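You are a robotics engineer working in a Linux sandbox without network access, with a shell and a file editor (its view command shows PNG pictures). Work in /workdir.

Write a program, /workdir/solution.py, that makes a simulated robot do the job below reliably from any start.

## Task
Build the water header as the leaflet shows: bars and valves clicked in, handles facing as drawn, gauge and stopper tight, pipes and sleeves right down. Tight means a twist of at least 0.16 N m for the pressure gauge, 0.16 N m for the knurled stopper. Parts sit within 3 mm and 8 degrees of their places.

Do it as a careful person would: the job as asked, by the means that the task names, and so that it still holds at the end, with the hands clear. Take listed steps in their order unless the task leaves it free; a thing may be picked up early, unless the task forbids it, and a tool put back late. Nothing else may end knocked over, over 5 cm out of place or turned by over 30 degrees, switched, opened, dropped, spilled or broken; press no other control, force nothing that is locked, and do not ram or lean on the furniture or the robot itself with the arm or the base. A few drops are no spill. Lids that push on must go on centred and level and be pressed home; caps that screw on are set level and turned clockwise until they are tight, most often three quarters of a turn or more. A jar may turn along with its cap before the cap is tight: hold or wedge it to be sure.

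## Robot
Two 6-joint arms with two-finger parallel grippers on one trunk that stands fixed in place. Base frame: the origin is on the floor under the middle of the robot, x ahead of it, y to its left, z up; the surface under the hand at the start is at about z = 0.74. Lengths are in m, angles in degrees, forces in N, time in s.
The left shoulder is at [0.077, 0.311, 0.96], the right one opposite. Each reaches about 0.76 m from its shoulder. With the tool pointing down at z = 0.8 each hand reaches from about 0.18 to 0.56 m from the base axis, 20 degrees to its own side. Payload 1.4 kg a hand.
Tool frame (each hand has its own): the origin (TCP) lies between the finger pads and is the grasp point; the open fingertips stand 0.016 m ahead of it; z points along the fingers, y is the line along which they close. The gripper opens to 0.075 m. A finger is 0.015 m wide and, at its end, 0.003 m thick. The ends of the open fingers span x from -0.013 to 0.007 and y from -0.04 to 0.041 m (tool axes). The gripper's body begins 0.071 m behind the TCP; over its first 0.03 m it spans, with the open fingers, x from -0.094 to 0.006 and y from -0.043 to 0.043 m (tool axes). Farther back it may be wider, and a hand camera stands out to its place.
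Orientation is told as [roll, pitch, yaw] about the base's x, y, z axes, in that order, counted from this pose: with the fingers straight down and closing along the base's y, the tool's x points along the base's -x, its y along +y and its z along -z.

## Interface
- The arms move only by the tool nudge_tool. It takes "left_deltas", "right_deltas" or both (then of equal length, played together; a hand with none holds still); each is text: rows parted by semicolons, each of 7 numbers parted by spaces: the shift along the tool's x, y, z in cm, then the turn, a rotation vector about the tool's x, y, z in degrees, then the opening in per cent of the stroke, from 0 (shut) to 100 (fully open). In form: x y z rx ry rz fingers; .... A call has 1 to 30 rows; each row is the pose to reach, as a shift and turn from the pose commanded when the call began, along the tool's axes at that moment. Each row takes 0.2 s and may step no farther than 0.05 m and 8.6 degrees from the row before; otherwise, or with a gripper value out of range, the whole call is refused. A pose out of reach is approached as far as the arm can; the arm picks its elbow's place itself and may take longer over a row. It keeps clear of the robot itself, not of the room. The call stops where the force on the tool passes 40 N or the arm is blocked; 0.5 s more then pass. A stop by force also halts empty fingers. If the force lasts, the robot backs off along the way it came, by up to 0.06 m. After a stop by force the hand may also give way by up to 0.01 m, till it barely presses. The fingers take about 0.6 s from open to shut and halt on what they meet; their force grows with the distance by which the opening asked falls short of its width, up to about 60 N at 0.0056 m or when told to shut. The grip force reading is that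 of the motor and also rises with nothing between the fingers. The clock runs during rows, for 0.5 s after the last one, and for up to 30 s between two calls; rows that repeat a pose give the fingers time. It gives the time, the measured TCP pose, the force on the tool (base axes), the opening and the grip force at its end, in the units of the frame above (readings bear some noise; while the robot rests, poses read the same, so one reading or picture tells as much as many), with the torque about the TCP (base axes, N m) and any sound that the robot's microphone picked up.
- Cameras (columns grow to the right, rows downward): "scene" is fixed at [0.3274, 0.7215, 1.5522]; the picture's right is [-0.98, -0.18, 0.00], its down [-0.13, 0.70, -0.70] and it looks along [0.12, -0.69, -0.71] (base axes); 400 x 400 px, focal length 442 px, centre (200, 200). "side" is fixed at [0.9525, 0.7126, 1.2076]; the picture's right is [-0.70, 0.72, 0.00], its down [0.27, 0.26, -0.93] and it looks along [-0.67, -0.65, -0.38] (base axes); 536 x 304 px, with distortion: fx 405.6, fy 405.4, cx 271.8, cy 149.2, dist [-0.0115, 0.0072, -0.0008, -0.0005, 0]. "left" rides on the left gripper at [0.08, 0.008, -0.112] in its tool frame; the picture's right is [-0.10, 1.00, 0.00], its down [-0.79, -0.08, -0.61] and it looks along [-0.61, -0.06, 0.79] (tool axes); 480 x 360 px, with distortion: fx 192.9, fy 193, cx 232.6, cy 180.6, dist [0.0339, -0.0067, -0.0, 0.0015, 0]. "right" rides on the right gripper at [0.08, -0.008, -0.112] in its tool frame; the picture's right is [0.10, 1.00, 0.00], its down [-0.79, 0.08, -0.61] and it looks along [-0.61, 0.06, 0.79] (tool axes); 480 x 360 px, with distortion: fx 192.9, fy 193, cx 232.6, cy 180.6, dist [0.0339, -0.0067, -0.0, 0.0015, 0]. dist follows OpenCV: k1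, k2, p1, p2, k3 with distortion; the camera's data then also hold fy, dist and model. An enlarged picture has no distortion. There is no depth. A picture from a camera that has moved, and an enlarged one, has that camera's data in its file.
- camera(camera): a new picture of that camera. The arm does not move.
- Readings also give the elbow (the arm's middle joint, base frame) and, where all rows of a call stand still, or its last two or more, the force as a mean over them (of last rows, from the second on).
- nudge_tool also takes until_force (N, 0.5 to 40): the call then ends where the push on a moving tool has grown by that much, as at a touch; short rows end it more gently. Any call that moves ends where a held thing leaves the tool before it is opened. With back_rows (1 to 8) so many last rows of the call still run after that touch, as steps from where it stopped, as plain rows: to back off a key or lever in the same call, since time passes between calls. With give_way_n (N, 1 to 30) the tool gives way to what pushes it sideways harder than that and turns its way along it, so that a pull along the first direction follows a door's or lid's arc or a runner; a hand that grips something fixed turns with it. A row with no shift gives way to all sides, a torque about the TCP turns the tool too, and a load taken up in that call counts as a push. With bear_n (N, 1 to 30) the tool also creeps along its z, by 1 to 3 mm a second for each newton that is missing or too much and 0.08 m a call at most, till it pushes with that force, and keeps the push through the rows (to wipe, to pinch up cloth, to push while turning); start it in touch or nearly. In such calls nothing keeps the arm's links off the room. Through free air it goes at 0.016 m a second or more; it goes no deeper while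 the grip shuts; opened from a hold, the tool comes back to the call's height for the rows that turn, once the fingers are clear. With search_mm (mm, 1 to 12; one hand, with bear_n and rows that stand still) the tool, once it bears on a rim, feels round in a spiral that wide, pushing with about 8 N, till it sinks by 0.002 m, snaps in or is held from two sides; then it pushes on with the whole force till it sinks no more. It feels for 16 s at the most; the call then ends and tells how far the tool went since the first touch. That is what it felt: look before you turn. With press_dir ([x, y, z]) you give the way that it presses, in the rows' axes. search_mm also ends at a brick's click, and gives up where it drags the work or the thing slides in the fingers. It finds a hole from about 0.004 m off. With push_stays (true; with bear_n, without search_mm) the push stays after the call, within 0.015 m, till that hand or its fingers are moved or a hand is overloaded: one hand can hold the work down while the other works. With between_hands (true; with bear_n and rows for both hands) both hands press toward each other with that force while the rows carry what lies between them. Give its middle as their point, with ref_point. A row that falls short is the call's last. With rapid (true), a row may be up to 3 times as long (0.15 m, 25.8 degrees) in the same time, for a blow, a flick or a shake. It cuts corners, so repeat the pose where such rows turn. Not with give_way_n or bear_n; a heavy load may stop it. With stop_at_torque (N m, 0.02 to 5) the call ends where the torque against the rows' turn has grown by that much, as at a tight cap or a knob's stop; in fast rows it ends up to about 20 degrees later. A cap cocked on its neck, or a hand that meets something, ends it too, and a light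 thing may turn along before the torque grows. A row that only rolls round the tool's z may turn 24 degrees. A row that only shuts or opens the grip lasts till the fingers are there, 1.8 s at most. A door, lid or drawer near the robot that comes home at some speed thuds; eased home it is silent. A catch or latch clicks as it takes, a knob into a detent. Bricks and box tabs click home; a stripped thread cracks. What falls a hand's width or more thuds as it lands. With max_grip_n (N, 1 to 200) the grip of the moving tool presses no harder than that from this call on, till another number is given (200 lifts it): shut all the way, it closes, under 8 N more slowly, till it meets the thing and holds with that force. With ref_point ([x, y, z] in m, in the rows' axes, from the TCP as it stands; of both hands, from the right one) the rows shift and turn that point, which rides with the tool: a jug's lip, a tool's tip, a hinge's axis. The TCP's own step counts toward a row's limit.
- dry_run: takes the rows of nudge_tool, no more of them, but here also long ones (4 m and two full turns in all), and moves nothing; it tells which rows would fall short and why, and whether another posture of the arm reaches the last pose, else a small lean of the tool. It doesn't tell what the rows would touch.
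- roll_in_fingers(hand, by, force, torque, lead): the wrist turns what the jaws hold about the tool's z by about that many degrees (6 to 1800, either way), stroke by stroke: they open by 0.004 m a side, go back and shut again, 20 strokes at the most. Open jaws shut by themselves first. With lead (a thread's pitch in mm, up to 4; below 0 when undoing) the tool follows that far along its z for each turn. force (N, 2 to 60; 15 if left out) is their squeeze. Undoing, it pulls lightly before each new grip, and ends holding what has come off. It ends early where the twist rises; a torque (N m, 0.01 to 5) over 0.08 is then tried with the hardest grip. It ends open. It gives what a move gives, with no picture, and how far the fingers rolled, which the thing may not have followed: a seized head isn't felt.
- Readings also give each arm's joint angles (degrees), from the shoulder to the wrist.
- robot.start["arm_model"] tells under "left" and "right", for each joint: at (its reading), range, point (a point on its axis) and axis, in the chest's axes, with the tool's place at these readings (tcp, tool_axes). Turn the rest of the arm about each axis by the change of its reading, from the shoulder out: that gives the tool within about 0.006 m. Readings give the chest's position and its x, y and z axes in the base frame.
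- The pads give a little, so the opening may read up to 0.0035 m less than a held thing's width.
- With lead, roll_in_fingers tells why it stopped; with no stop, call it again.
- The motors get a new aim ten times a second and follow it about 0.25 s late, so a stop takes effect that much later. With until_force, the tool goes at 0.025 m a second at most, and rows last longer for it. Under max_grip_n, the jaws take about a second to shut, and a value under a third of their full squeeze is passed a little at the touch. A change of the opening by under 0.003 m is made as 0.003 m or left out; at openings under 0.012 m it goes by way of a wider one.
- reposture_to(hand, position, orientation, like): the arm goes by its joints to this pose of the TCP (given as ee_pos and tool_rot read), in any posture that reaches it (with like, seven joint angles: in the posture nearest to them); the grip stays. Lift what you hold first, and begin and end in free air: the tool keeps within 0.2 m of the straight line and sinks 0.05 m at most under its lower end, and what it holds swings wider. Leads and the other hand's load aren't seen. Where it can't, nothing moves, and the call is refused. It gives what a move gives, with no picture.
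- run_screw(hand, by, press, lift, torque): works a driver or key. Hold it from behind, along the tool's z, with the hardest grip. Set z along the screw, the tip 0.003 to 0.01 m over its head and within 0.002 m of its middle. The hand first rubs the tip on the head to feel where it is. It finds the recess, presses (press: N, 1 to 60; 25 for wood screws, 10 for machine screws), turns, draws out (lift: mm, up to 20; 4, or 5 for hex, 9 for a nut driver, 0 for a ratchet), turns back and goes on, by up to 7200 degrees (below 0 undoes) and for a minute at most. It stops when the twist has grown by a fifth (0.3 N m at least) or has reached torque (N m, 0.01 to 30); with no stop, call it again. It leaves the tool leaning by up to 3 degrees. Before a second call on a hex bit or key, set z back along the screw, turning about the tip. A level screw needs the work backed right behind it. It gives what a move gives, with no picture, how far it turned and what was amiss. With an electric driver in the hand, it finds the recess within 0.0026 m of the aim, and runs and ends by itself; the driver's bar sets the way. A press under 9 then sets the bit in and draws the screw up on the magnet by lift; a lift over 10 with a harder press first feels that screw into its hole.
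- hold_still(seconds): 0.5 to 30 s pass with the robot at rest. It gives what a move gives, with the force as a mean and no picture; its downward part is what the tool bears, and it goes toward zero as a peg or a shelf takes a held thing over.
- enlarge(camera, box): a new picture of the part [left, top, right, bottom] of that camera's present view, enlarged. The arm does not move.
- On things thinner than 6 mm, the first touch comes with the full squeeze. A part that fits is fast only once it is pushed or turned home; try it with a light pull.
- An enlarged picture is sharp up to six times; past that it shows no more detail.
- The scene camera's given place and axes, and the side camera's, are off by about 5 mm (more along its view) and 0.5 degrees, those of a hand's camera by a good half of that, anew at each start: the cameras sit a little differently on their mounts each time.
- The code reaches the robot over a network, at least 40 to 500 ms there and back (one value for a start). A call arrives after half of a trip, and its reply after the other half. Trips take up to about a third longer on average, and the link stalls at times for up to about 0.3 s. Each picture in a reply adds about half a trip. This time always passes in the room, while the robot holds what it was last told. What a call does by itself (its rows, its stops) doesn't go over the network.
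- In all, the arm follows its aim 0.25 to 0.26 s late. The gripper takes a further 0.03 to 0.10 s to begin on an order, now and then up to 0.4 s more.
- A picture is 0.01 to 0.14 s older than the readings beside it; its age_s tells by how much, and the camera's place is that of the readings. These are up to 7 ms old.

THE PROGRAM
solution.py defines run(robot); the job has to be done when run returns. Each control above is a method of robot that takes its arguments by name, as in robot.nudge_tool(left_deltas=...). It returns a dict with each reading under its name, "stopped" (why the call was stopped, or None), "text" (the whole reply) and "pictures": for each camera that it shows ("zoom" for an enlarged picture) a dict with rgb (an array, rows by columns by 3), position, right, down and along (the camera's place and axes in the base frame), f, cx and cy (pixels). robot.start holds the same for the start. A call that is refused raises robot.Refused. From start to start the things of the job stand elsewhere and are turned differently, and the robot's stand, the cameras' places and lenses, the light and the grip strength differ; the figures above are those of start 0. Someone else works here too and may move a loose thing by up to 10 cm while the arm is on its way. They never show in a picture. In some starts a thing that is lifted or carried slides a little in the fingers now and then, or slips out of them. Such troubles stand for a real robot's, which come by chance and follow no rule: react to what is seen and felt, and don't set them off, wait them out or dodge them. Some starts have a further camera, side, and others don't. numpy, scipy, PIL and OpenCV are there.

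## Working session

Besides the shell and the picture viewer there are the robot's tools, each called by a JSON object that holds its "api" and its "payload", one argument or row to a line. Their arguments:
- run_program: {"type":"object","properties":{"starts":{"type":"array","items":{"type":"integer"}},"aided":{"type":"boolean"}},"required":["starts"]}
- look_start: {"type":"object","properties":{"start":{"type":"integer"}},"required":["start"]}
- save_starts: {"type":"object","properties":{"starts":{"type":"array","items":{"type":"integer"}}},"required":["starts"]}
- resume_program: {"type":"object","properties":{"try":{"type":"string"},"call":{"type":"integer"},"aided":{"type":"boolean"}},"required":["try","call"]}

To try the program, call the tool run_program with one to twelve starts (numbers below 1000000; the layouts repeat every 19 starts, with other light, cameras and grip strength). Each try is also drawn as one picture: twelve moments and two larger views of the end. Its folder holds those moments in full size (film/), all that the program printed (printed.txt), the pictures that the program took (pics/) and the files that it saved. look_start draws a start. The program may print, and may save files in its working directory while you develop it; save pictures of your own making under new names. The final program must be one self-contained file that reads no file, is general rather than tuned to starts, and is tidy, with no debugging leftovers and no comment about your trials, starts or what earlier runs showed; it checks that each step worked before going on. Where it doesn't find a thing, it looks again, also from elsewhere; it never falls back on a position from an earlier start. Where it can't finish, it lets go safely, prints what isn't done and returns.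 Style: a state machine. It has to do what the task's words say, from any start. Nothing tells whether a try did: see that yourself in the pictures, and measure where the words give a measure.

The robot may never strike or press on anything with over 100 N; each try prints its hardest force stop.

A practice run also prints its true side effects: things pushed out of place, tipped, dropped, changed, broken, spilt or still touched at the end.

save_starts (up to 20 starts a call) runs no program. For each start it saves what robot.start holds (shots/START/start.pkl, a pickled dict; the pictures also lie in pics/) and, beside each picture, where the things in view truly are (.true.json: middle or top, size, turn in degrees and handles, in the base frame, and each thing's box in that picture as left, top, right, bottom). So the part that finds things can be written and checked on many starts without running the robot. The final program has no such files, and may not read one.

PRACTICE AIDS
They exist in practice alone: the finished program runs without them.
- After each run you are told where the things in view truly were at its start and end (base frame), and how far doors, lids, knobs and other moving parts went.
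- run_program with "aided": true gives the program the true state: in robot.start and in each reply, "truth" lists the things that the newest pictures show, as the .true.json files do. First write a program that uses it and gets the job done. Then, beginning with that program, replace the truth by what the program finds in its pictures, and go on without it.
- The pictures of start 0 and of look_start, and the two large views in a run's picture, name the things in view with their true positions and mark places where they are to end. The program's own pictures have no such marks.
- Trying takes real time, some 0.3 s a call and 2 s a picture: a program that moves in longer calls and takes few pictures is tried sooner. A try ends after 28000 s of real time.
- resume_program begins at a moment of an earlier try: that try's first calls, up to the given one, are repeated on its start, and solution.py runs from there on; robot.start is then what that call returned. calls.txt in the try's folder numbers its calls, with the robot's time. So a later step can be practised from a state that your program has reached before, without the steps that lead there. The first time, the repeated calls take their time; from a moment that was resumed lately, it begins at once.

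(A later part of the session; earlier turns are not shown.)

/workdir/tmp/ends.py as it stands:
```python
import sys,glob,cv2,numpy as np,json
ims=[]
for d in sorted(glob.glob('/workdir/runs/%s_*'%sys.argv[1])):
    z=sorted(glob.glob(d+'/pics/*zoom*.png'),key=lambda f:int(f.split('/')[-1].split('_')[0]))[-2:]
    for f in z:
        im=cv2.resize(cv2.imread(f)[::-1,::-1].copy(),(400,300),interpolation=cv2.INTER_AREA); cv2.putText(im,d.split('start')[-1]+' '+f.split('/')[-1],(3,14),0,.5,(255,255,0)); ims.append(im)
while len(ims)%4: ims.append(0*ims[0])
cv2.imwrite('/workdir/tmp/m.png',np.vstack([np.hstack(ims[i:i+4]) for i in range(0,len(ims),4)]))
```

{"api": "run_program", "payload": {
  "starts": [510,511,512,513,514,515,516,517,518,519]
}}

```text
start 510: the program ran to its end; ended at 2528 s after 1651 calls; force stops 0; side effects: none; picture: runs/059_start510/film.png
truly, at the start (base frame, m): blue pipe stub middle [0.458, 0.509, 0.796], turned -67.0 degrees; copper sleeve middle [0.453, -0.357, 0.75], turned -13.0 degrees; blue pipe stub middle [0.477, 0.462, 0.796], turned -67.0 degrees; copper sleeve middle [0.425, -0.27, 0.764], turned -90.0 degrees; blue pipe stub middle [0.497, 0.416, 0.796], turned -67.0 degrees; copper sleeve middle [0.425, -0.22, 0.764], turned -90.0 degrees; red pipe stub middle [0.516, 0.37, 0.796], turned -67.0 degrees; copper sleeve middle [0.425, -0.17, 0.764], turned -90.0 degrees; red pipe stub middle [0.535, 0.324, 0.796], turned -67.0 degrees; copper sleeve middle [0.448, -0.096, 0.764], turned 161.0 degrees; cold water bar middle [0.286, 0.356, 0.761], turned -80.0 degrees; blue handled valve middle [0.494, -0.12, 0.778], turned -90.0 degrees; blue handled valve middle [0.494, -0.17, 0.778], turned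 -90.0 degrees; blue handled valve middle [0.494, -0.22, 0.778], turned -90.0 degrees; hot water bar middle [0.41, 0.483, 0.77], turned 126.0 degrees; red handled valve middle [0.494, -0.27, 0.778], turned -90.0 degrees
truly, at the end (base frame, m): blue pipe stub middle [0.46, 0.071, 0.878], turned -156.0 degrees; copper sleeve middle [0.459, 0.07, 0.846], turned -132.0 degrees; blue pipe stub middle [0.46, 0.12, 0.878], turned -96.0 degrees; copper sleeve middle [0.46, 0.17, 0.846], turned -55.0 degrees; blue pipe stub middle [0.46, 0.17, 0.878], turned -55.0 degrees; copper sleeve middle [0.46, 0.121, 0.846], turned -60.0 degrees; red pipe stub middle [0.551, 0.145, 0.898], turned -115.0 degrees; copper sleeve middle [0.551, 0.095, 0.866], turned -56.0 degrees; red pipe stub middle [0.552, 0.095, 0.898], turned -54.0 degrees; copper sleeve middle [0.552, 0.145, 0.866], turned -175.0 degrees; cold water bar middle [0.46, 0.098, 0.783], turned -90.0 degrees; blue handled valve middle [0.454, 0.17, 0.824], turned -90.0 degrees; blue handled valve middle [0.454, 0.12, 0.824], turned -90.0 degrees; blue handled valve middle [0.454, 0.07, 0.824], turned -90.0 degrees; hot water bar middle [0.552, 0.098, 0.803], turned -90.0 degrees; red handled valve middle [0.546, 0.145, 0.844], turned -90.0 degrees
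setback: the sleeve has slid too far in the fingers
the header is built

start 511: the program ran to its end; ended at 2192 s after 1450 calls; force stops 0; side effects: none; picture: runs/059_start511/film.png
truly, at the start (base frame, m): blue pipe stub middle [0.524, 0.539, 0.796], turned -82.0 degrees; copper sleeve middle [0.389, -0.329, 0.764], turned -91.0 degrees; blue pipe stub middle [0.53, 0.49, 0.796], turned -82.0 degrees; copper sleeve middle [0.391, -0.279, 0.764], turned -91.0 degrees; blue pipe stub middle [0.537, 0.44, 0.796], turned -82.0 degrees; copper sleeve middle [0.392, -0.229, 0.764], turned -91.0 degrees; red pipe stub middle [0.543, 0.391, 0.796], turned -82.0 degrees; copper sleeve middle [0.393, -0.179, 0.764], turned -91.0 degrees; red pipe stub middle [0.55, 0.341, 0.796], turned -82.0 degrees; copper sleeve middle [0.394, -0.129, 0.764], turned -91.0 degrees; cold water bar middle [0.389, 0.289, 0.77], turned 75.0 degrees; blue handled valve middle [0.463, -0.131, 0.778], turned -91.0 degrees; blue handled valve middle [0.462, -0.181, 0.778], turned -91.0 degrees; blue handled valve middle [0.461, -0.231, 0.778], turned -91.0 degrees; hot water bar middle [0.462, 0.431, 0.777], turned -82.0 degrees; red handled valve middle [0.459, -0.281, 0.778], turned -91.0 degrees
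truly, at the end (base frame, m): blue pipe stub middle [0.51, 0.12, 0.878], turned -170.0 degrees; copper sleeve middle [0.51, 0.07, 0.846], turned -48.0 degrees; blue pipe stub middle [0.509, 0.169, 0.878], turned 173.0 degrees; copper sleeve middle [0.51, 0.12, 0.846], turned -82.0 degrees; blue pipe stub middle [0.51, 0.07, 0.878], turned -115.0 degrees; copper sleeve middle [0.602, 0.095, 0.866], turned -58.0 degrees; red pipe stub middle [0.602, 0.095, 0.898], turned -86.0 degrees; copper sleeve middle [0.509, 0.169, 0.846], turned -56.0 degrees; red pipe stub middle [0.602, 0.145, 0.898], turned -114.0 degrees; copper sleeve middle [0.602, 0.146, 0.866], turned -52.0 degrees; cold water bar middle [0.51, 0.098, 0.783], turned -90.0 degrees; blue handled valve middle [0.504, 0.17, 0.824], turned -90.0 degrees; blue handled valve middle [0.504, 0.12, 0.824], turned -91.0 degrees; blue handled valve middle [0.504, 0.07, 0.824], turned -91.0 degrees; hot water bar middle [0.602, 0.098, 0.803], turned -90.0 degrees; red handled valve middle [0.596, 0.145, 0.844], turned -91.0 degrees
setback: the red valve doesn't show where it should
the header is built

start 512: the program ran to its end; ended at 2899 s after 1722 calls; force stops 0; side effects: none; picture: runs/059_start512/film.png
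truly, at the start (base frame, m): blue pipe stub middle [0.557, 0.457, 0.796], turned -87.0 degrees; copper sleeve middle [0.445, -0.4, 0.748], turned -102.0 degrees; blue pipe stub middle [0.56, 0.407, 0.796], turned -87.0 degrees; copper sleeve middle [0.431, -0.311, 0.764], turned -90.0 degrees; blue pipe stub middle [0.563, 0.357, 0.796], turned -87.0 degrees; copper sleeve middle [0.431, -0.261, 0.764], turned -90.0 degrees; red pipe stub middle [0.566, 0.307, 0.796], turned -87.0 degrees; copper sleeve middle [0.431, -0.211, 0.764], turned -90.0 degrees; red pipe stub middle [0.568, 0.257, 0.796], turned -87.0 degrees; copper sleeve middle [0.43, -0.161, 0.764], turned -90.0 degrees; cold water bar middle [0.398, 0.268, 0.77], turned -73.0 degrees; blue handled valve middle [0.499, -0.161, 0.778], turned -90.0 degrees; blue handled valve middle [0.5, -0.211, 0.778], turned -90.0 degrees; blue handled valve middle [0.5, -0.261, 0.778], turned -90.0 degrees; hot water bar middle [0.49, 0.4, 0.77], turned -84.0 degrees; red handled valve middle [0.5, -0.311, 0.778], turned -90.0 degrees
truly, at the end (base frame, m): blue pipe stub middle [0.459, 0.02, 0.878], turned -165.0 degrees; copper sleeve middle [0.459, 0.07, 0.846], turned 31.0 degrees; blue pipe stub middle [0.46, 0.12, 0.878], turned 151.0 degrees; copper sleeve middle [0.553, 0.046, 0.867], turned -59.0 degrees; blue pipe stub middle [0.459, 0.07, 0.878], turned -147.0 degrees; copper sleeve middle [0.552, 0.095, 0.866], turned -52.0 degrees; red pipe stub middle [0.554, 0.046, 0.899], turned -89.0 degrees; copper sleeve middle [0.46, 0.021, 0.846], turned -64.0 degrees; red pipe stub middle [0.552, 0.095, 0.898], turned -119.0 degrees; copper sleeve middle [0.46, 0.12, 0.846], turned -64.0 degrees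; cold water bar middle [0.46, 0.048, 0.783], turned -90.0 degrees; blue handled valve middle [0.454, 0.12, 0.824], turned -90.0 degrees; blue handled valve middle [0.454, 0.07, 0.824], turned -91.0 degrees; blue handled valve middle [0.454, 0.02, 0.824], turned -90.0 degrees; hot water bar middle [0.552, 0.048, 0.803], turned -90.0 degrees; red handled valve middle [0.546, 0.095, 0.844], turned -91.0 degrees
the header is built

start 513: the program ran to its end; ended at 2352 s after 1591 calls; force stops 0; side effects: none; picture: runs/059_start513/film.png
truly, at the start (base frame, m): blue pipe stub middle [0.454, 0.39, 0.796], turned -82.0 degrees; copper sleeve middle [0.349, -0.457, 0.764], turned -96.0 degrees; blue pipe stub middle [0.461, 0.34, 0.796], turned -82.0 degrees; copper sleeve middle [0.354, -0.407, 0.764], turned -96.0 degrees; blue pipe stub middle [0.468, 0.291, 0.796], turned -82.0 degrees; copper sleeve middle [0.359, -0.358, 0.764], turned -96.0 degrees; red pipe stub middle [0.475, 0.241, 0.796], turned -82.0 degrees; copper sleeve middle [0.364, -0.308, 0.764], turned -96.0 degrees; red pipe stub middle [0.482, 0.192, 0.796], turned -82.0 degrees; copper sleeve middle [0.369, -0.258, 0.764], turned -96.0 degrees; cold water bar middle [0.235, 0.232, 0.763], turned 138.0 degrees; blue handled valve middle [0.488, -0.188, 0.76], turned -3.0 degrees; blue handled valve middle [0.433, -0.315, 0.778], turned -96.0 degrees; blue handled valve middle [0.428, -0.364, 0.778], turned -96.0 degrees; hot water bar middle [0.404, 0.194, 0.77], turned -66.0 degrees; red handled valve middle [0.423, -0.414, 0.778], turned -96.0 degrees
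truly, at the end (base frame, m): blue pipe stub middle [0.46, 0.02, 0.878], turned -163.0 degrees; copper sleeve middle [0.46, -0.029, 0.846], turned -34.0 degrees; blue pipe stub middle [0.46, 0.07, 0.878], turned 156.0 degrees; copper sleeve middle [0.551, 0.044, 0.866], turned -82.0 degrees; blue pipe stub middle [0.46, -0.029, 0.878], turned -63.0 degrees; copper sleeve middle [0.553, -0.006, 0.866], turned -5.0 degrees; red pipe stub middle [0.552, 0.045, 0.898], turned -114.0 degrees; copper sleeve middle [0.459, 0.07, 0.846], turned -53.0 degrees; red pipe stub middle [0.553, -0.005, 0.898], turned -95.0 degrees; copper sleeve middle [0.46, 0.02, 0.846], turned -43.0 degrees; cold water bar middle [0.46, -0.002, 0.783], turned -90.0 degrees; blue handled valve middle [0.454, -0.03, 0.824], turned -91.0 degrees; blue handled valve middle [0.454, 0.07, 0.824], turned -92.0 degrees; blue handled valve middle [0.454, 0.02, 0.824], turned -92.0 degrees; hot water bar middle [0.552, -0.002, 0.803], turned -90.0 degrees; red handled valve middle [0.546, 0.045, 0.844], turned -91.0 degrees
setback: the hot bar has slipped from the hand
setback: the stopper has slipped from the hand
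setback: the red valve has slipped from the hand
the header is built

start 514: the program ran to its end; ended at 2669 s after 1742 calls; force stops 0; side effects: none; picture: runs/059_start514/film.png
truly, at the start (base frame, m): blue pipe stub middle [0.575, 0.45, 0.796], turned -90.0 degrees; copper sleeve middle [0.444, -0.407, 0.749], turned -28.0 degrees; blue pipe stub middle [0.575, 0.4, 0.796], turned -90.0 degrees; copper sleeve middle [0.425, -0.32, 0.764], turned -90.0 degrees; blue pipe stub middle [0.575, 0.35, 0.796], turned -90.0 degrees; copper sleeve middle [0.425, -0.27, 0.764], turned -90.0 degrees; red pipe stub middle [0.575, 0.3, 0.796], turned -90.0 degrees; copper sleeve middle [0.425, -0.22, 0.764], turned -90.0 degrees; red pipe stub middle [0.575, 0.25, 0.796], turned -90.0 degrees; copper sleeve middle [0.468, -0.128, 0.748], turned 88.0 degrees; cold water bar middle [0.352, 0.253, 0.754], turned 113.0 degrees; blue handled valve middle [0.494, -0.17, 0.778], turned -90.0 degrees; blue handled valve middle [0.494, -0.22, 0.778], turned -90.0 degrees; blue handled valve middle [0.494, -0.27, 0.778], turned -90.0 degrees; hot water bar middle [0.497, 0.173, 0.768], turned 105.0 degrees; red handled valve middle [0.494, -0.32, 0.778], turned -90.0 degrees
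truly, at the end (base frame, m): blue pipe stub middle [0.46, 0.02, 0.878], turned 165.0 degrees; copper sleeve middle [0.46, 0.019, 0.846], turned 118.0 degrees; blue pipe stub middle [0.459, 0.071, 0.878], turned -153.0 degrees; copper sleeve middle [0.551, 0.044, 0.866], turned -49.0 degrees; blue pipe stub middle [0.46, 0.12, 0.878], turned -123.0 degrees; copper sleeve middle [0.46, 0.119, 0.846], turned -61.0 degrees; red pipe stub middle [0.551, 0.095, 0.899], turned -103.0 degrees; copper sleeve middle [0.459, 0.071, 0.846], turned -60.0 degrees; red pipe stub middle [0.551, 0.045, 0.898], turned -79.0 degrees; copper sleeve middle [0.552, 0.095, 0.867], turned 89.0 degrees; cold water bar middle [0.46, 0.048, 0.783], turned -90.0 degrees; blue handled valve middle [0.454, 0.12, 0.824], turned -90.0 degrees; blue handled valve middle [0.454, 0.07, 0.824], turned -91.0 degrees; blue handled valve middle [0.454, 0.02, 0.824], turned -90.0 degrees; hot water bar middle [0.552, 0.048, 0.803], turned -90.0 degrees; red handled valve middle [0.546, 0.095, 0.845], turned -89.0 degrees
setback: the cold bar has slid too far in the fingers
setback: the cold bar has slid too far in the fingers
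setback: the cold bar has slid too far in the fingers
the header is built

start 515: the program ran to its end; ended at 2083 s after 1496 calls; force stops 0; side effects: none; picture: runs/059_start515/film.png
truly, at the start (base frame, m): blue pipe stub middle [0.605, 0.375, 0.796], turned -108.0 degrees; copper sleeve middle [0.439, -0.449, 0.764], turned -89.0 degrees; blue pipe stub middle [0.589, 0.327, 0.796], turned -108.0 degrees; copper sleeve middle [0.438, -0.399, 0.764], turned -89.0 degrees; blue pipe stub middle [0.574, 0.28, 0.796], turned -108.0 degrees; copper sleeve middle [0.437, -0.349, 0.764], turned -89.0 degrees; red pipe stub middle [0.558, 0.232, 0.796], turned -108.0 degrees; copper sleeve middle [0.435, -0.299, 0.764], turned -89.0 degrees; red pipe stub middle [0.543, 0.184, 0.796], turned -108.0 degrees; copper sleeve middle [0.434, -0.249, 0.764], turned -89.0 degrees; cold water bar middle [0.33, 0.308, 0.763], turned -58.0 degrees; blue handled valve middle [0.542, -0.174, 0.774], turned -162.0 degrees; blue handled valve middle [0.504, -0.297, 0.778], turned -89.0 degrees; blue handled valve middle [0.506, -0.347, 0.778], turned -89.0 degrees; hot water bar middle [0.503, 0.304, 0.777], turned -108.0 degrees; red handled valve middle [0.507, -0.397, 0.778], turned -89.0 degrees
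truly, at the end (base frame, m): blue pipe stub middle [0.46, 0.021, 0.878], turned -93.0 degrees; copper sleeve middle [0.459, -0.03, 0.846], turned -47.0 degrees; blue pipe stub middle [0.46, 0.07, 0.878], turned -136.0 degrees; copper sleeve middle [0.552, 0.045, 0.866], turned -41.0 degrees; blue pipe stub middle [0.459, -0.03, 0.878], turned -105.0 degrees; copper sleeve middle [0.46, 0.021, 0.846], turned -40.0 degrees; red pipe stub middle [0.552, 0.045, 0.898], turned -129.0 degrees; copper sleeve middle [0.552, -0.005, 0.866], turned -52.0 degrees; red pipe stub middle [0.552, -0.005, 0.898], turned -107.0 degrees; copper sleeve middle [0.46, 0.07, 0.846], turned -45.0 degrees; cold water bar middle [0.46, -0.002, 0.783], turned -90.0 degrees; blue handled valve middle [0.454, 0.02, 0.824], turned -91.0 degrees; blue handled valve middle [0.454, -0.03, 0.824], turned -90.0 degrees; blue handled valve middle [0.454, 0.07, 0.824], turned -91.0 degrees; hot water bar middle [0.552, -0.002, 0.803], turned -90.0 degrees; red handled valve middle [0.546, -0.005, 0.844], turned -91.0 degrees
setback: the gauge has slipped from the hand
setback: the blue valve has slipped from the hand
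setback: the fingers don't get round the blue valve
the header is built

start 516: the program ran to its end; ended at 1860 s after 1499 calls; force stops 1, the hardest at 40 N; side effects: none; picture: runs/059_start516/film.png
truly, at the start (base frame, m): blue pipe stub middle [0.546, 0.499, 0.796], turned -79.0 degrees; copper sleeve middle [0.368, -0.386, 0.764], turned -99.0 degrees; blue pipe stub middle [0.556, 0.45, 0.796], turned -79.0 degrees; copper sleeve middle [0.375, -0.336, 0.764], turned -99.0 degrees; blue pipe stub middle [0.565, 0.401, 0.796], turned -79.0 degrees; copper sleeve middle [0.383, -0.287, 0.764], turned -99.0 degrees; red pipe stub middle [0.574, 0.352, 0.796], turned -79.0 degrees; copper sleeve middle [0.4, -0.209, 0.764], turned -91.0 degrees; red pipe stub middle [0.584, 0.303, 0.796], turned -79.0 degrees; copper sleeve middle [0.495, -0.042, 0.76], turned 164.0 degrees; cold water bar middle [0.369, 0.259, 0.76], turned -65.0 degrees; blue handled valve middle [0.467, -0.199, 0.778], turned -99.0 degrees; blue handled valve middle [0.459, -0.248, 0.778], turned -99.0 degrees; blue handled valve middle [0.451, -0.297, 0.778], turned -99.0 degrees; hot water bar middle [0.491, 0.388, 0.777], turned -79.0 degrees; red handled valve middle [0.443, -0.347, 0.778], turned -99.0 degrees
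truly, at the end (base frame, m): blue pipe stub middle [0.46, 0.12, 0.878], turned -154.0 degrees; copper sleeve middle [0.46, 0.021, 0.846], turned 81.0 degrees; blue pipe stub middle [0.46, 0.021, 0.879], turned -160.0 degrees; copper sleeve middle [0.46, 0.119, 0.846], turned -59.0 degrees; blue pipe stub middle [0.459, 0.071, 0.878], turned -93.0 degrees; copper sleeve middle [0.459, 0.07, 0.846], turned -56.0 degrees; red pipe stub middle [0.552, 0.045, 0.898], turned -98.0 degrees; copper sleeve middle [0.552, 0.095, 0.866], turned -67.0 degrees; red pipe stub middle [0.553, 0.095, 0.898], turned -123.0 degrees; copper sleeve middle [0.553, 0.045, 0.866], turned -164.0 degrees; cold water bar middle [0.46, 0.048, 0.783], turned -90.0 degrees; blue handled valve middle [0.454, 0.02, 0.825], turned -91.0 degrees; blue handled valve middle [0.454, 0.12, 0.824], turned -91.0 degrees; blue handled valve middle [0.454, 0.07, 0.824], turned -90.0 degrees; hot water bar middle [0.552, 0.048, 0.803], turned -90.0 degrees; red handled valve middle [0.546, 0.095, 0.844], turned -91.0 degrees
setback: the sleeve isn't in its seat
the header is built

start 517: the program ran to its end; ended at 2314 s after 1667 calls; force stops 0; side effects: none; picture: runs/059_start517/film.png
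truly, at the start (base frame, m): blue pipe stub middle [0.592, 0.501, 0.796], turned -89.0 degrees; copper sleeve middle [0.414, -0.39, 0.764], turned -86.0 degrees; blue pipe stub middle [0.593, 0.451, 0.796], turned -89.0 degrees; copper sleeve middle [0.411, -0.34, 0.764], turned -86.0 degrees; blue pipe stub middle [0.594, 0.401, 0.796], turned -89.0 degrees; copper sleeve middle [0.408, -0.29, 0.764], turned -86.0 degrees; red pipe stub middle [0.594, 0.351, 0.796], turned -89.0 degrees; copper sleeve middle [0.405, -0.24, 0.764], turned -86.0 degrees; red pipe stub middle [0.595, 0.301, 0.796], turned -89.0 degrees; copper sleeve middle [0.451, -0.13, 0.748], turned 7.0 degrees; cold water bar middle [0.34, 0.387, 0.762], turned -42.0 degrees; blue handled valve middle [0.47, -0.186, 0.778], turned -86.0 degrees; blue handled valve middle [0.474, -0.236, 0.778], turned -86.0 degrees; blue handled valve middle [0.477, -0.286, 0.778], turned -86.0 degrees; hot water bar middle [0.52, 0.332, 0.77], turned 96.0 degrees; red handled valve middle [0.48, -0.336, 0.778], turned -86.0 degrees
truly, at the end (base frame, m): blue pipe stub middle [0.459, 0.071, 0.878], turned -92.0 degrees; copper sleeve middle [0.552, 0.094, 0.866], turned -15.0 degrees; blue pipe stub middle [0.461, 0.12, 0.878], turned -121.0 degrees; copper sleeve middle [0.46, 0.07, 0.846], turned -31.0 degrees; blue pipe stub middle [0.461, 0.021, 0.878], turned -94.0 degrees; copper sleeve middle [0.461, 0.12, 0.846], turned -35.0 degrees; red pipe stub middle [0.553, 0.045, 0.898], turned -79.0 degrees; copper sleeve middle [0.461, 0.021, 0.846], turned -62.0 degrees; red pipe stub middle [0.553, 0.094, 0.898], turned -139.0 degrees; copper sleeve middle [0.553, 0.045, 0.866], turned -41.0 degrees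; cold water bar middle [0.46, 0.048, 0.783], turned -90.0 degrees; blue handled valve middle [0.454, 0.07, 0.824], turned -91.0 degrees; blue handled valve middle [0.454, 0.02, 0.824], turned -91.0 degrees; blue handled valve middle [0.454, 0.12, 0.824], turned -91.0 degrees; hot water bar middle [0.552, 0.048, 0.803], turned -90.0 degrees; red handled valve middle [0.546, 0.095, 0.844], turned -90.0 degrees
the header is built

start 518: the program ran to its end; ended at 2204 s after 1337 calls; force stops 0; side effects: none; picture: runs/059_start518/film.png
truly, at the start (base frame, m): blue pipe stub middle [0.617, 0.439, 0.796], turned -104.0 degrees; copper sleeve middle [0.432, -0.41, 0.749], turned -178.0 degrees; blue pipe stub middle [0.605, 0.39, 0.796], turned -104.0 degrees; copper sleeve middle [0.425, -0.32, 0.764], turned -90.0 degrees; blue pipe stub middle [0.593, 0.341, 0.796], turned -104.0 degrees; copper sleeve middle [0.425, -0.27, 0.764], turned -90.0 degrees; red pipe stub middle [0.581, 0.293, 0.796], turned -104.0 degrees; copper sleeve middle [0.425, -0.22, 0.764], turned -90.0 degrees; red pipe stub middle [0.57, 0.244, 0.796], turned -104.0 degrees; copper sleeve middle [0.425, -0.17, 0.764], turned -90.0 degrees; cold water bar middle [0.396, 0.4, 0.766], turned 29.0 degrees; blue handled valve middle [0.494, -0.17, 0.778], turned -90.0 degrees; blue handled valve middle [0.494, -0.22, 0.778], turned -90.0 degrees; blue handled valve middle [0.494, -0.27, 0.778], turned -90.0 degrees; hot water bar middle [0.521, 0.36, 0.777], turned -104.0 degrees; red handled valve middle [0.494, -0.32, 0.778], turned -90.0 degrees
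truly, at the end (base frame, m): blue pipe stub middle [0.46, 0.12, 0.878], turned -105.0 degrees; copper sleeve middle [0.46, 0.021, 0.846], turned 82.0 degrees; blue pipe stub middle [0.46, 0.021, 0.878], turned -91.0 degrees; copper sleeve middle [0.553, 0.044, 0.866], turned -54.0 degrees; blue pipe stub middle [0.459, 0.07, 0.878], turned -121.0 degrees; copper sleeve middle [0.459, 0.119, 0.846], turned -45.0 degrees; red pipe stub middle [0.553, 0.044, 0.898], turned -106.0 degrees; copper sleeve middle [0.46, 0.071, 0.846], turned -60.0 degrees; red pipe stub middle [0.552, 0.095, 0.898], turned -134.0 degrees; copper sleeve middle [0.552, 0.095, 0.866], turned -76.0 degrees; cold water bar middle [0.46, 0.048, 0.783], turned -90.0 degrees; blue handled valve middle [0.454, 0.07, 0.824], turned -90.0 degrees; blue handled valve middle [0.454, 0.12, 0.824], turned -91.0 degrees; blue handled valve middle [0.454, 0.02, 0.824], turned -91.0 degrees; hot water bar middle [0.552, 0.048, 0.803], turned -90.0 degrees; red handled valve middle [0.546, 0.095, 0.844], turned -90.0 degrees
the header is built

start 519: the program ran to its end; ended at 2086 s after 1512 calls; force stops 0; side effects: none; picture: runs/059_start519/film.png
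truly, at the start (base frame, m): blue pipe stub middle [0.494, 0.483, 0.796], turned -81.0 degrees; copper sleeve middle [0.425, -0.37, 0.764], turned -90.0 degrees; blue pipe stub middle [0.501, 0.433, 0.796], turned -81.0 degrees; copper sleeve middle [0.425, -0.32, 0.764], turned -90.0 degrees; blue pipe stub middle [0.509, 0.384, 0.796], turned -81.0 degrees; copper sleeve middle [0.425, -0.27, 0.764], turned -90.0 degrees; red pipe stub middle [0.517, 0.334, 0.796], turned -81.0 degrees; copper sleeve middle [0.425, -0.22, 0.764], turned -90.0 degrees; red pipe stub middle [0.525, 0.285, 0.796], turned -81.0 degrees; copper sleeve middle [0.425, -0.17, 0.764], turned -90.0 degrees; cold water bar middle [0.34, 0.21, 0.767], turned 64.0 degrees; blue handled valve middle [0.46, -0.118, 0.774], turned 165.0 degrees; blue handled valve middle [0.494, -0.22, 0.778], turned -90.0 degrees; blue handled valve middle [0.494, -0.27, 0.778], turned -90.0 degrees; hot water bar middle [0.441, 0.302, 0.77], turned -84.0 degrees; red handled valve middle [0.494, -0.32, 0.778], turned -90.0 degrees
truly, at the end (base frame, m): blue pipe stub middle [0.46, 0.021, 0.878], turned -154.0 degrees; copper sleeve middle [0.553, 0.095, 0.866], turned -29.0 degrees; blue pipe stub middle [0.46, 0.07, 0.879], turned -97.0 degrees; copper sleeve middle [0.552, 0.044, 0.866], turned -32.0 degrees; blue pipe stub middle [0.46, 0.119, 0.878], turned -50.0 degrees; copper sleeve middle [0.459, 0.119, 0.846], turned -34.0 degrees; red pipe stub middle [0.552, 0.044, 0.898], turned -91.0 degrees; copper sleeve middle [0.46, 0.07, 0.847], turned -64.0 degrees; red pipe stub middle [0.553, 0.095, 0.898], turned -126.0 degrees; copper sleeve middle [0.46, 0.021, 0.846], turned -72.0 degrees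; cold water bar middle [0.46, 0.048, 0.783], turned -90.0 degrees; blue handled valve middle [0.454, 0.12, 0.824], turned -89.0 degrees; blue handled valve middle [0.454, 0.07, 0.825], turned -90.0 degrees; blue handled valve middle [0.454, 0.02, 0.824], turned -90.0 degrees; hot water bar middle [0.552, 0.048, 0.803], turned -90.0 degrees; red handled valve middle [0.546, 0.095, 0.844], turned -91.0 degrees
the header is built
```

```bash
cd /workdir; python tmp/ends.py 059 && echo ok; ./Q 059 | sed 's/ w0 v0\]/]/g; s/ w[0-9] v1 P[0-9]*\]/]/g; s/ w[0-9] v1\]/]/g' | cut -c1-220 | head -120
```

```text
ok
== 059_start510
24 29s r27 SURVEY HBl>[68] HBr>[93] HBl[118]* CBl>[164] CBl>[193] CBl[216]* str[255 w5 v1 Pk19:0.53] gar[437 w4 v1 Pk24:0.09] gal[622 w1 v0 Pk8:0.34] RVr[708]* I RVr>[773] RVl[798]* BVl[850]* BVr[893]* BVr[942]* RPl[987]
1534 2328s r2479 *** SETBACK the sleeve has slid too far in the fingers
1542 2348s r2499 SURVEY I slr[1597]
1639 2492s r2618 REVIEW
1649 2516s r2634 DOUBT []
1649 2516s r2634 FINISH
1651 2528s r2639 END done 19 of 19
== 059_start511
24 33s r30 SURVEY HBl[68]* CBl>[114] CBl[138]* str[179 w5 v1 Pk19:0.58] gar[362 w6 v1 Pk14:0.39] RVr>[494] RVl[516]* I RVr>[578]
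601 1030s r1099 *** SETBACK the red valve doesn't show where it should
601 1030s r1099 SURVEY I RVl>[660] RVl[684]* BVl[732]* BVr[777]* BVr[824]* RPl[867 w10 v1 P14] RPl[933] BPl[987] BPl[1033] BPl[1087] sll[1133]S sll[1177] sll[1228] slr[1284 w18 v4] slr[1390]SS
1438 2157s r2318 REVIEW
1448 2180s r2335 DOUBT []
1448 2180s r2335 FINISH
1450 2192s r2340 END done 19 of 19
== 059_start512
26 34s r30 SURVEY HBl>[82] HBl[106]* CBr>[155]B CBl[182]* I str[237 w5 v1 Pk27:0.15] str[446 w1 v0 Pk7:0.40] gar[508 w4 v1 Pk22:0.15] gar[719 w1 v0 Pk13:0.41] RVr[828]* I RVr>[893] RVl[915]* BVr[970]* BVr[1016]* BVr[1062
1645 2780s r2831 REVIEW
1657 2806s r2849 DOUBT ['red pipe'] RPl[1659 w9 v0 P14]
1708 2863s r2928 REVIEW
1718 2886s r2944 DOUBT ['red pipe']
1720 2886s r2946 FINISH
1722 2899s r2951 END done 19 of 19
== 059_start513
24 28s r26 SURVEY HBl>[66] HBr[91]L
105 179s r302 *** SETBACK the hot bar has slipped from the hand
105 179s r302 SURVEY HBr[154]B HBr[205 w4 v0 P28]*B CBl>[240] CBr[267]* str[310]SL
327 509s r663 *** SETBACK the stopper has slipped from the hand
327 509s r663 SURVEY I str>[381] str[407 w4 v1 Pk16:0.37] gar[539 w4 v1 Pk9:0.48] RVr[639]* I RVr>[690] RVr[714]L
724 1232s r1344 *** SETBACK the red valve has slipped from the hand
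724 1232s r1344 SURVEY I RVr>[777] RVr[797]* BVr[841]* BVr[889]* I BVr>[954] I BVl>[989] BVl>[1014] BVr[1040]* RPl[1083] RPr[1128] RPr[1177 w6 v0 P14] BPl[1217] BPl[1262] BPl[1307] slr[1349] slr[1395] slr[1445] slr[1486]
1579 2319s r2531 REVIEW
1589 2342s r2546 DOUBT []
1589 2342s r2546 FINISH
1591 2352s r2551 END done 19 of 19
== 059_start514
24 32s r28 SURVEY slr>[74] HBl>[100] HBr>[128] HBl[158]* CBl>[204]
216 360s r504 *** SETBACK the cold bar has slid too far in the fingers
223 374s r517 SURVEY CBl>[278]
291 501s r641 *** SETBACK the cold bar has slid too far in the fingers
298 511s r651 SURVEY CBl>[347]
362 634s r773 *** SETBACK the cold bar has slid too far in the fingers
369 644s r783 SURVEY CBl>[416] CBr[441]* str[490 w4 v1 Pk15:0.42] gar[613 w5 v1 Pk10:0.32] RVr[727]*B I RVr>[796] RVl[821]* BVr[872]* BVr[914]* BVr[965]* RPl[1005 w14 v1 P14] RPl[1077] BPl[1135] BPl[1185 w10 v1 P14] BPl[
1678 2560s r2727 REVIEW
1690 2584s r2743 DOUBT ['red pipe'] RPl[1692 w7 v0 P14]
1730 2633s r2802 REVIEW
1740 2657s r2819 DOUBT []
1740 2657s r2819 FINISH
1742 2668s r2824 END done 19 of 19
== 059_start515
24 26s r27 SURVEY BVr>[68] HBl[93]*B CBr>[155]B CBr[185]* str[223 w9 v3 Pk17:0.37] gar[373]L
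384 569s r730 *** SETBACK the gauge has slipped from the hand
384 569s r730 SURVEY I gar[440 w4 v1 Pk14:0.46] RVr[570]* RVr[620]* BVr[667]* BVr[716]* BVr[760]
771 1133s r1319 *** SETBACK the blue valve has slipped from the hand
771 1133s r1319 SURVEY I BVr>[823]OCOCOC
842 1274s r1465 *** SETBACK the fingers don't get round the blue valve
842 1274s r1465 SURVEY I BVr~[892] I BVr>[918] BVr>[938]S BVr[967]* RPl[1010] RPl[1054]S BPl[1100] BPl[1148] BPl[1193]S slr[1244]S slr[1301] slr[1342] slr[1386] I slr[1443]
1484 2053s r2349 REVIEW
1494 2074s r2364 DOUBT []
1494 2074s r2364 FINISH
1496 2083s r2368 END done 19 of 19
== 059_start516
24 28s r28 SURVEY slr>[70] HBl[99]* CBr>[150] CBl[177]* str[223 w4 v1 Pk22:0.46] gar[394 w4 v1 Pk14:0.45] RVr[521 w10 v2 P18]* RVr[582]* BVr[628]* BVr[672]* BVr[720]* RPl[765]C RPl[821] BPl[875] BPl[924] BPl[972 w10 v1 P
1289 1589s r1884 *** SETBACK the sleeve isn't in its seat
1289 1589s r1884 SURVEY slr[1331]SS slr[1383 w7 v2] sll[1441]F
1487 1830s r2139 REVIEW
1497 1850s r2154 DOUBT []
1497 1850s r2154 FINISH
1499 1860s r2160 END done 19 of 19
== 059_start517
24 28s r25 SURVEY HBl>[74] HBr>[96] HBl[123]* CBl>[167] CBr[192]* str[247 w4 v1 Pk16:0.45] gar[381 w4 v1 Pk23:0.14] gar[571 w1 v0 Pk3:0.40] RVr[617]* I RVr~[684] I RVl>[719] RVl[743]* BVr[804]* BVr[852]* BVr[900]* RPl[94
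1655 2284s r2521 REVIEW
1665 2304s r2535 DOUBT []
1665 2304s r2535 FINISH
1667 2314s r2539 END done 19 of 19
== 059_start518
24 34s r30 SURVEY HBl[78 w8 v2 P28]*B CBl>[131] CBl[155]* str[193 w4 v1 Pk19:0.44] gar[344 w4 v1 Pk11:0.35] RVr[453]* I RVr>[509]S RVl[537]* BVr[589 w11 v2 P24]* BVr[651]* BVr[704]* RPl[747] RPl[789 w11 v1 P14] BPl[850] 
1323 2161s r2361 REVIEW
1335 2192s r2381 DOUBT []
1335 2192s r2381 FINISH
1337 2203s r2386 END done 19 of 19
== 059_start519
24 29s r27 SURVEY BVr>[74] HBl>[97] HBr>[121] HBl[148 w17 v3 P14]* CBl>[247] CBl[270]* I str~[332] I stl[364 w8 v1 Pk21:0.36] gar[549 w5 v1 Pk12:0.41] RVr[679]* I RVr>[740] RVl[765]* BVl[812]* BVr[855]* BVr[896]* RPl[946
1440 1982s r2240 REVIEW
1450 2003s r2254 DOUBT ['blue pipe'] BPl[1452 w9 v0 P14]
1500 2054s r2330 REVIEW
1510 2075s r2345 DOUBT []
1510 2075s r2345 FINISH
1512 2086s r2350 END done 19 of 19
```

View /workdir/tmp/m.png

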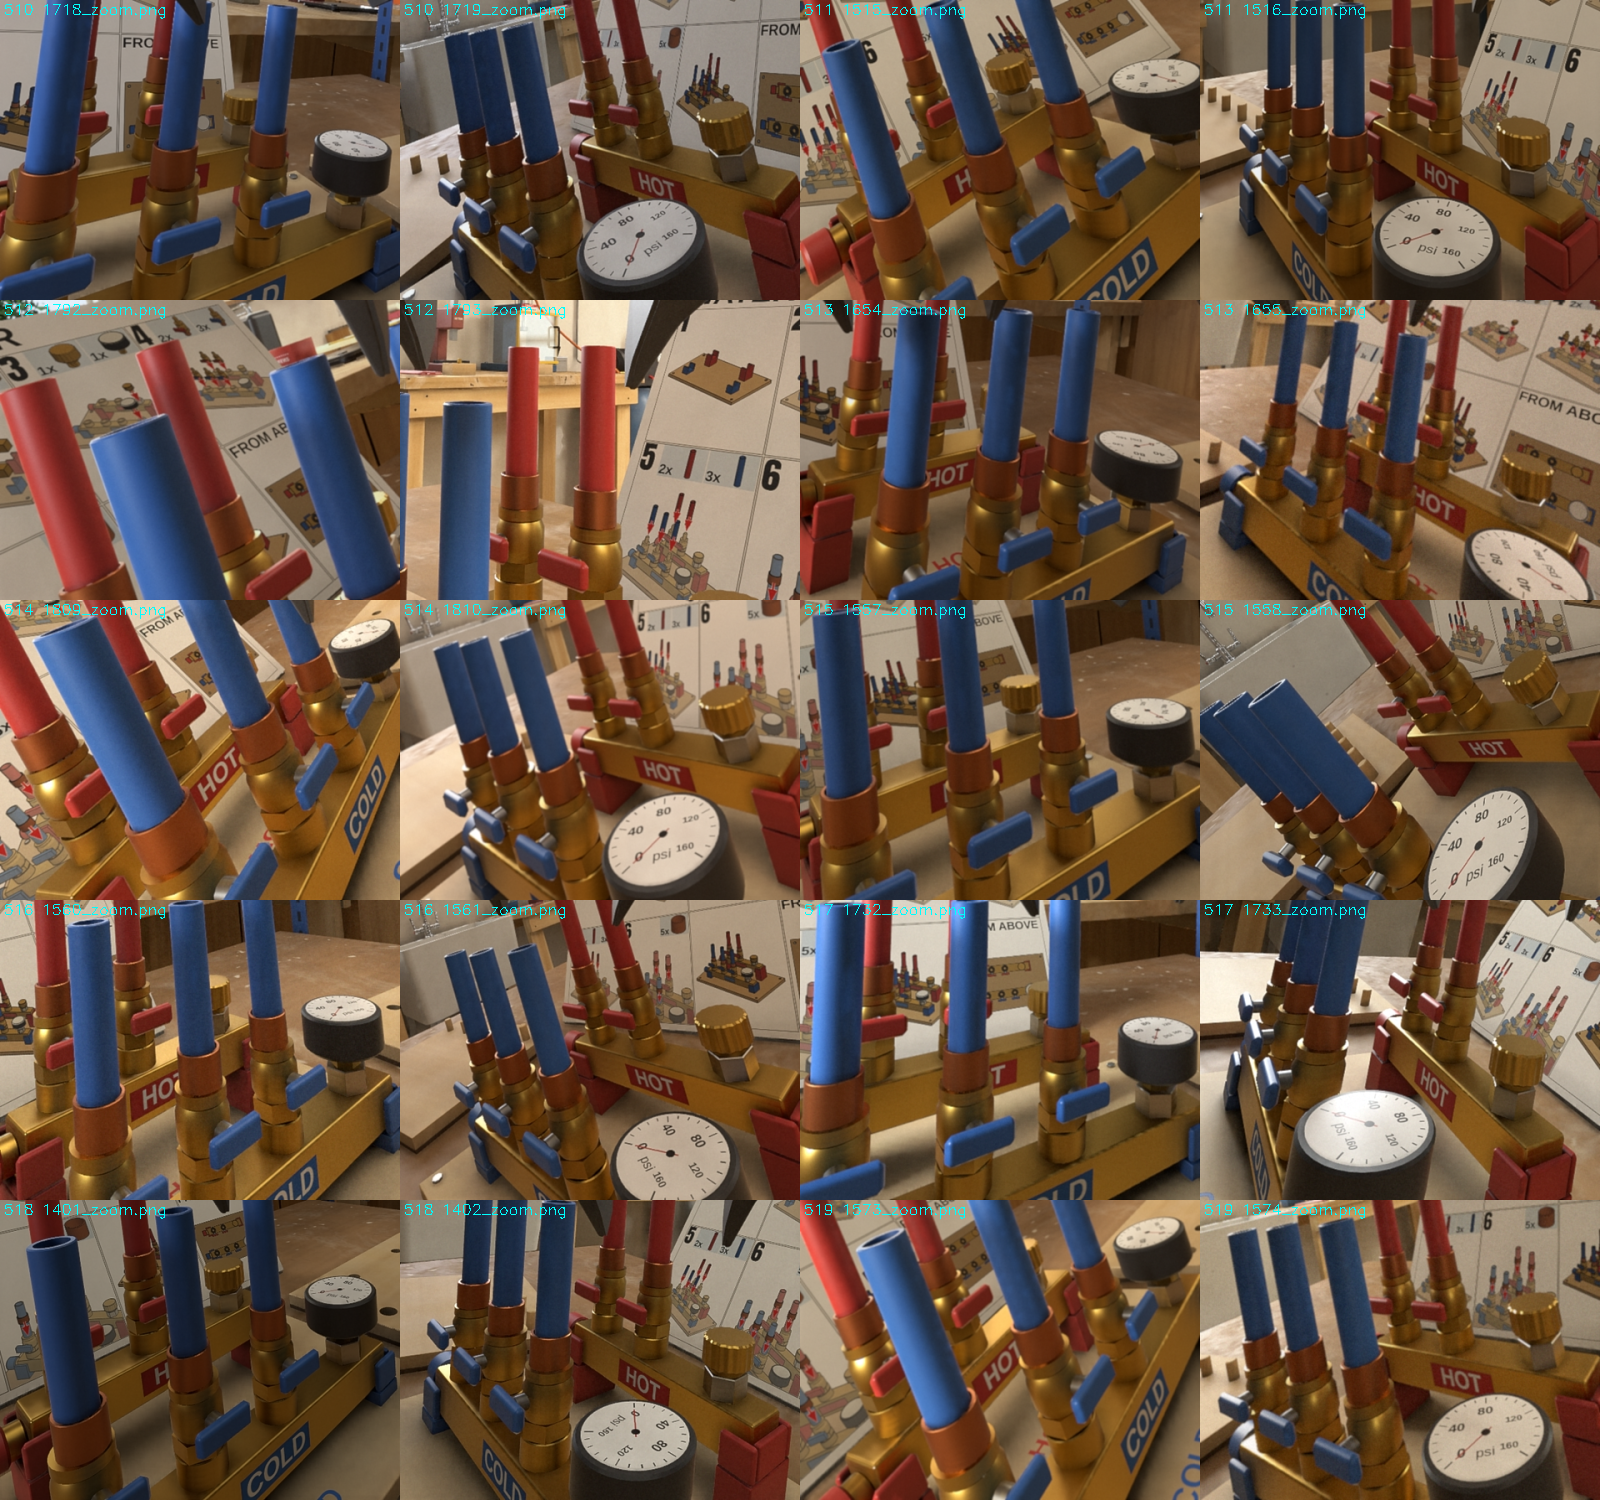

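```bash
cd /workdir; ./P 059_start512 1645 1722 170 | head -70; echo; ./P 059_start516 1240 1292 170 | tail -30; echo; ./P 059_start516 1441 1487 170 | tail -40
```

```text
1645 examine True sleeve sup 0.10 seen 231 xy -0.3 -0.0 depth 80.3 rot -0.4 0.4 -0.0 filled True over [0. 0.]
1645 REVIEW
1656 call hold_still right {'seconds': 0.5} F [-0.7, -0.9, 2.9] w 0.0475 | 
1657 review t bar:18.5/0.0/0.64 d bar:18.7/0.0/0.67 opper:10.3/0.0/0.55 gauge:9.7/0.0/0.61 valve:12.9/0.0/0.57 valve:11.9/0.0/0.61 valve:12.8/0.0/0.41 valve:12.7/0.0/0.58
1659 examine True red pipe sup 0.88 seen 245 xy 0.2 0.7 depth 20.5 rot -0.4 0.6 -0.0 filled True over [0.83 2.13]
1659 PICK red pipe(557 45 898 t2) left cost 1.4 w16 at [553.3 46.3 920.7] az -17 tilt 34 -> at [552.5 45.3 920.7] az -18 tilt 35 seat risk 0.0
1664 call hold_still right {'seconds': 0.5} F [0.9, 0.0, -1.6] w 0.0475 | 
1666 track red pipe sup 0.69 seen 176 [0.3 0.2 -0.2] mm [0.7 0.8 -0.9] deg
1668 track red pipe sup 0.71 seen 175 [-0. -0. 0.7] mm [-0.1 -0.4 0.1] deg
1672 close_in True [-0.1 -0.1 2.5] mm [-0.4 0.3 0.1] deg
1672 approach off [-0.1 -0.1 2.5] mm [-0.4 0.3 0.1] deg part moved [0.4 -0.1 -0.4] mm [0.5 0.7 -0.8] deg
1673 clasp width 14.9 want 15.8
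1679 watch sup 0.79/0.56 xy -0.6 0.2 depth 21.1 rot 0.7 0.4 0.0 
1679 FASTEN
1680 shove 8 stop None
1682 watch sup 0.77/0.55 xy -0.6 0.2 depth 21.2 rot 0.7 -0.2 -0.0 
1683 shove 14 stop None
1685 refit 0.45>0.45 l [-0.6 -0.7 -0.1] mm [-0.2 -0. -0.4] deg held 0.77 r [0.1 1.1 -0.5] mm [-0. 0. -0.1] deg sup 0.81/154 0.49/413 0.3s
1685 watch sup 0.77/0.54 xy -0.5 0.2 depth 21.2 rot 0.5 -0.4 0.0 
1688 watch sup 0.79/0.57 xy -0.5 0.1 depth 21.1 rot 0.4 -0.5 0.0 
1691 watch sup 0.80/0.55 xy -0.5 -0.1 depth 21.2 rot 0.3 -0.6 0.0 
1694 watch sup 0.81/0.57 xy -0.4 -0.2 depth 21.2 rot 0.2 -0.7 -0.0 
1697 watch sup 0.80/0.55 xy -0.4 -0.2 depth 21.3 rot 0.2 -0.8 -0.0 
1700 watch sup 0.79/0.55 xy -0.4 -0.2 depth 21.5 rot 0.0 -0.8 0.0 
1703 watch sup 0.79/0.56 xy -0.4 -0.2 depth 21.4 rot -0.0 -0.9 -0.0 
1703 right_up [0.72 1.96]
1708 examine True red pipe sup 0.75 seen 361 xy -0.6 -0.2 depth 20.0 rot -0.2 -0.6 0.0 filled True over [1.3 1.12]
1708 REVIEW
1718 review t bar:18.5/0.0/0.68 d bar:18.6/0.0/0.70 opper:10.3/0.0/0.65 gauge:9.5/0.0/0.68 valve:13.2/0.0/0.60 valve:12.3/0.0/0.66 valve:12.9/0.0/0.54 valve:12.8/0.0/0.70
1720 examine True red pipe sup 0.88 seen 247 xy 0.6 -0.3 depth 19.9 rot -0.5 0.4 0.0 filled True over [1.97 0.88]
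1720 FINISH
1722 END done 19 of 19

1241 watch sup 0.33/0.92 xy 0.2 3.6 depth -13.3 rot -0.5 1.1 -0.0 land 0.90 2.63
1247 watch sup 0.49/0.92 xy -0.1 -0.7 depth -10.4 rot -2.1 3.2 -0.0 land -0.70 -1.21
1253 watch sup 0.49/0.92 xy 0.8 0.5 depth -11.5 rot -2.1 2.8 -0.0 land 0.52 -0.44
1256 watch sup 0.48/0.92 xy 0.7 1.6 depth -11.5 rot -2.3 2.3 -0.0 land 0.74 0.65
1262 watch sup 0.46/0.91 xy 0.1 0.9 depth -10.9 rot -2.2 2.8 -0.0 land -0.04 0.23
1263 swing 1.9 F [-1. -0.4 2.5]
1265 watch sup 0.38/0.90 xy -1.2 -2.0 depth 4.1 rot -2.3 2.8 -0.0 
1265 FASTEN
1276 call hold_still right {'seconds': 0.5} F [-1.1, 1.3, 2.8] w 0.0396 | 
1281 call hold_still right {'seconds': 0.5} F [-0.5, 0.9, 2.0] w 0.0396 | 
1288 call hold_still right {'seconds': 0.5} F [-4.8, -5.8, -1.2] w 0.0396 | 
1289 examine False sleeve sup 0.11 seen 213 xy -0.5 0.8 depth 5.7 rot -1.2 0.3 -0.0 filled False over [0. 0.]
1289 *** SETBACK the sleeve isn't in its seat
1289 SURVEY

1441 examine True sleeve sup 0.08 seen 258 xy -0.5 -0.8 depth 80.6 rot -1.2 1.2 -0.0 filled True over [0. 0.]
1441 PICK sleeve(378 202 747 t0) left cost 1.7 w19 at [373.3 202.8 760.3] az -14 tilt 20 -> at [455.5 22.2 930.8] az -38 tilt 20 seat risk 1.5
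1446 track sleeve sup 0.84 seen 143 [-0.4 -0.1 1. ] mm [0.3 0.3 -0.1] deg
1448 track sleeve sup 0.77 seen 138 [-0.2 0.3 0.5] mm [0.1 0. -0. ] deg
1450 call nudge_tool left {} F [-1.5, 0.2, 3.8] w 0.0469 | stopped in row 2 (left hand): the force on the tool passed its limit at 40 N (the readings are from after the s
1453 close_in True [-0.7 -0.9 -2.4] mm [-0.6 0.4 -0.5] deg
1453 approach off [-0.7 -0.9 -2.4] mm [-0.6 0.4 -0.5] deg part moved [0.3 0.6 1. ] mm [-0.4 0.4 -0.1] deg
1454 clasp width 18.7 want 19.1
1457 track sleeve sup 0.58 seen 136 in hand [-1.8 -0.1 -2. ] mm [0.2 1.2 -0.1] deg
1460 track sleeve sup 0.64 seen 135 in hand [-1.8 -0.1 -1.8] mm [0. 2.8 -0. ] deg
1465 watch sup 0.75/0.92 xy -1.3 -0.9 depth -32.5 rot -0.2 0.2 0.0 land -2.30 2.53
1468 watch sup 0.62/0.88 xy 0.7 -0.5 depth -3.9 rot 1.1 -1.0 0.0 land -0.37 -0.56
1470 swing -0.8 F [2.5 -1.6 2. ]
1474 watch sup 0.65/0.92 xy 1.6 -0.5 depth -13.4 rot 1.5 -2.1 0.0 land -0.42 -0.77
1478 watch sup 0.68/0.92 xy 1.1 0.3 depth -13.4 rot 1.7 -2.0 0.0 land 0.10 0.00
1479 swing 2.6 F [1.1 -1.1 2.3]
1481 watch sup 0.57/0.84 xy -0.5 -0.3 depth 6.8 rot 0.1 0.7 0.0 
1481 FASTEN
1487 examine True sleeve sup 0.07 seen 217 xy -0.8 0.4 depth 79.9 rot -0.0 -1.0 -0.0 filled True over [0. 0.]
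1487 REVIEW
```

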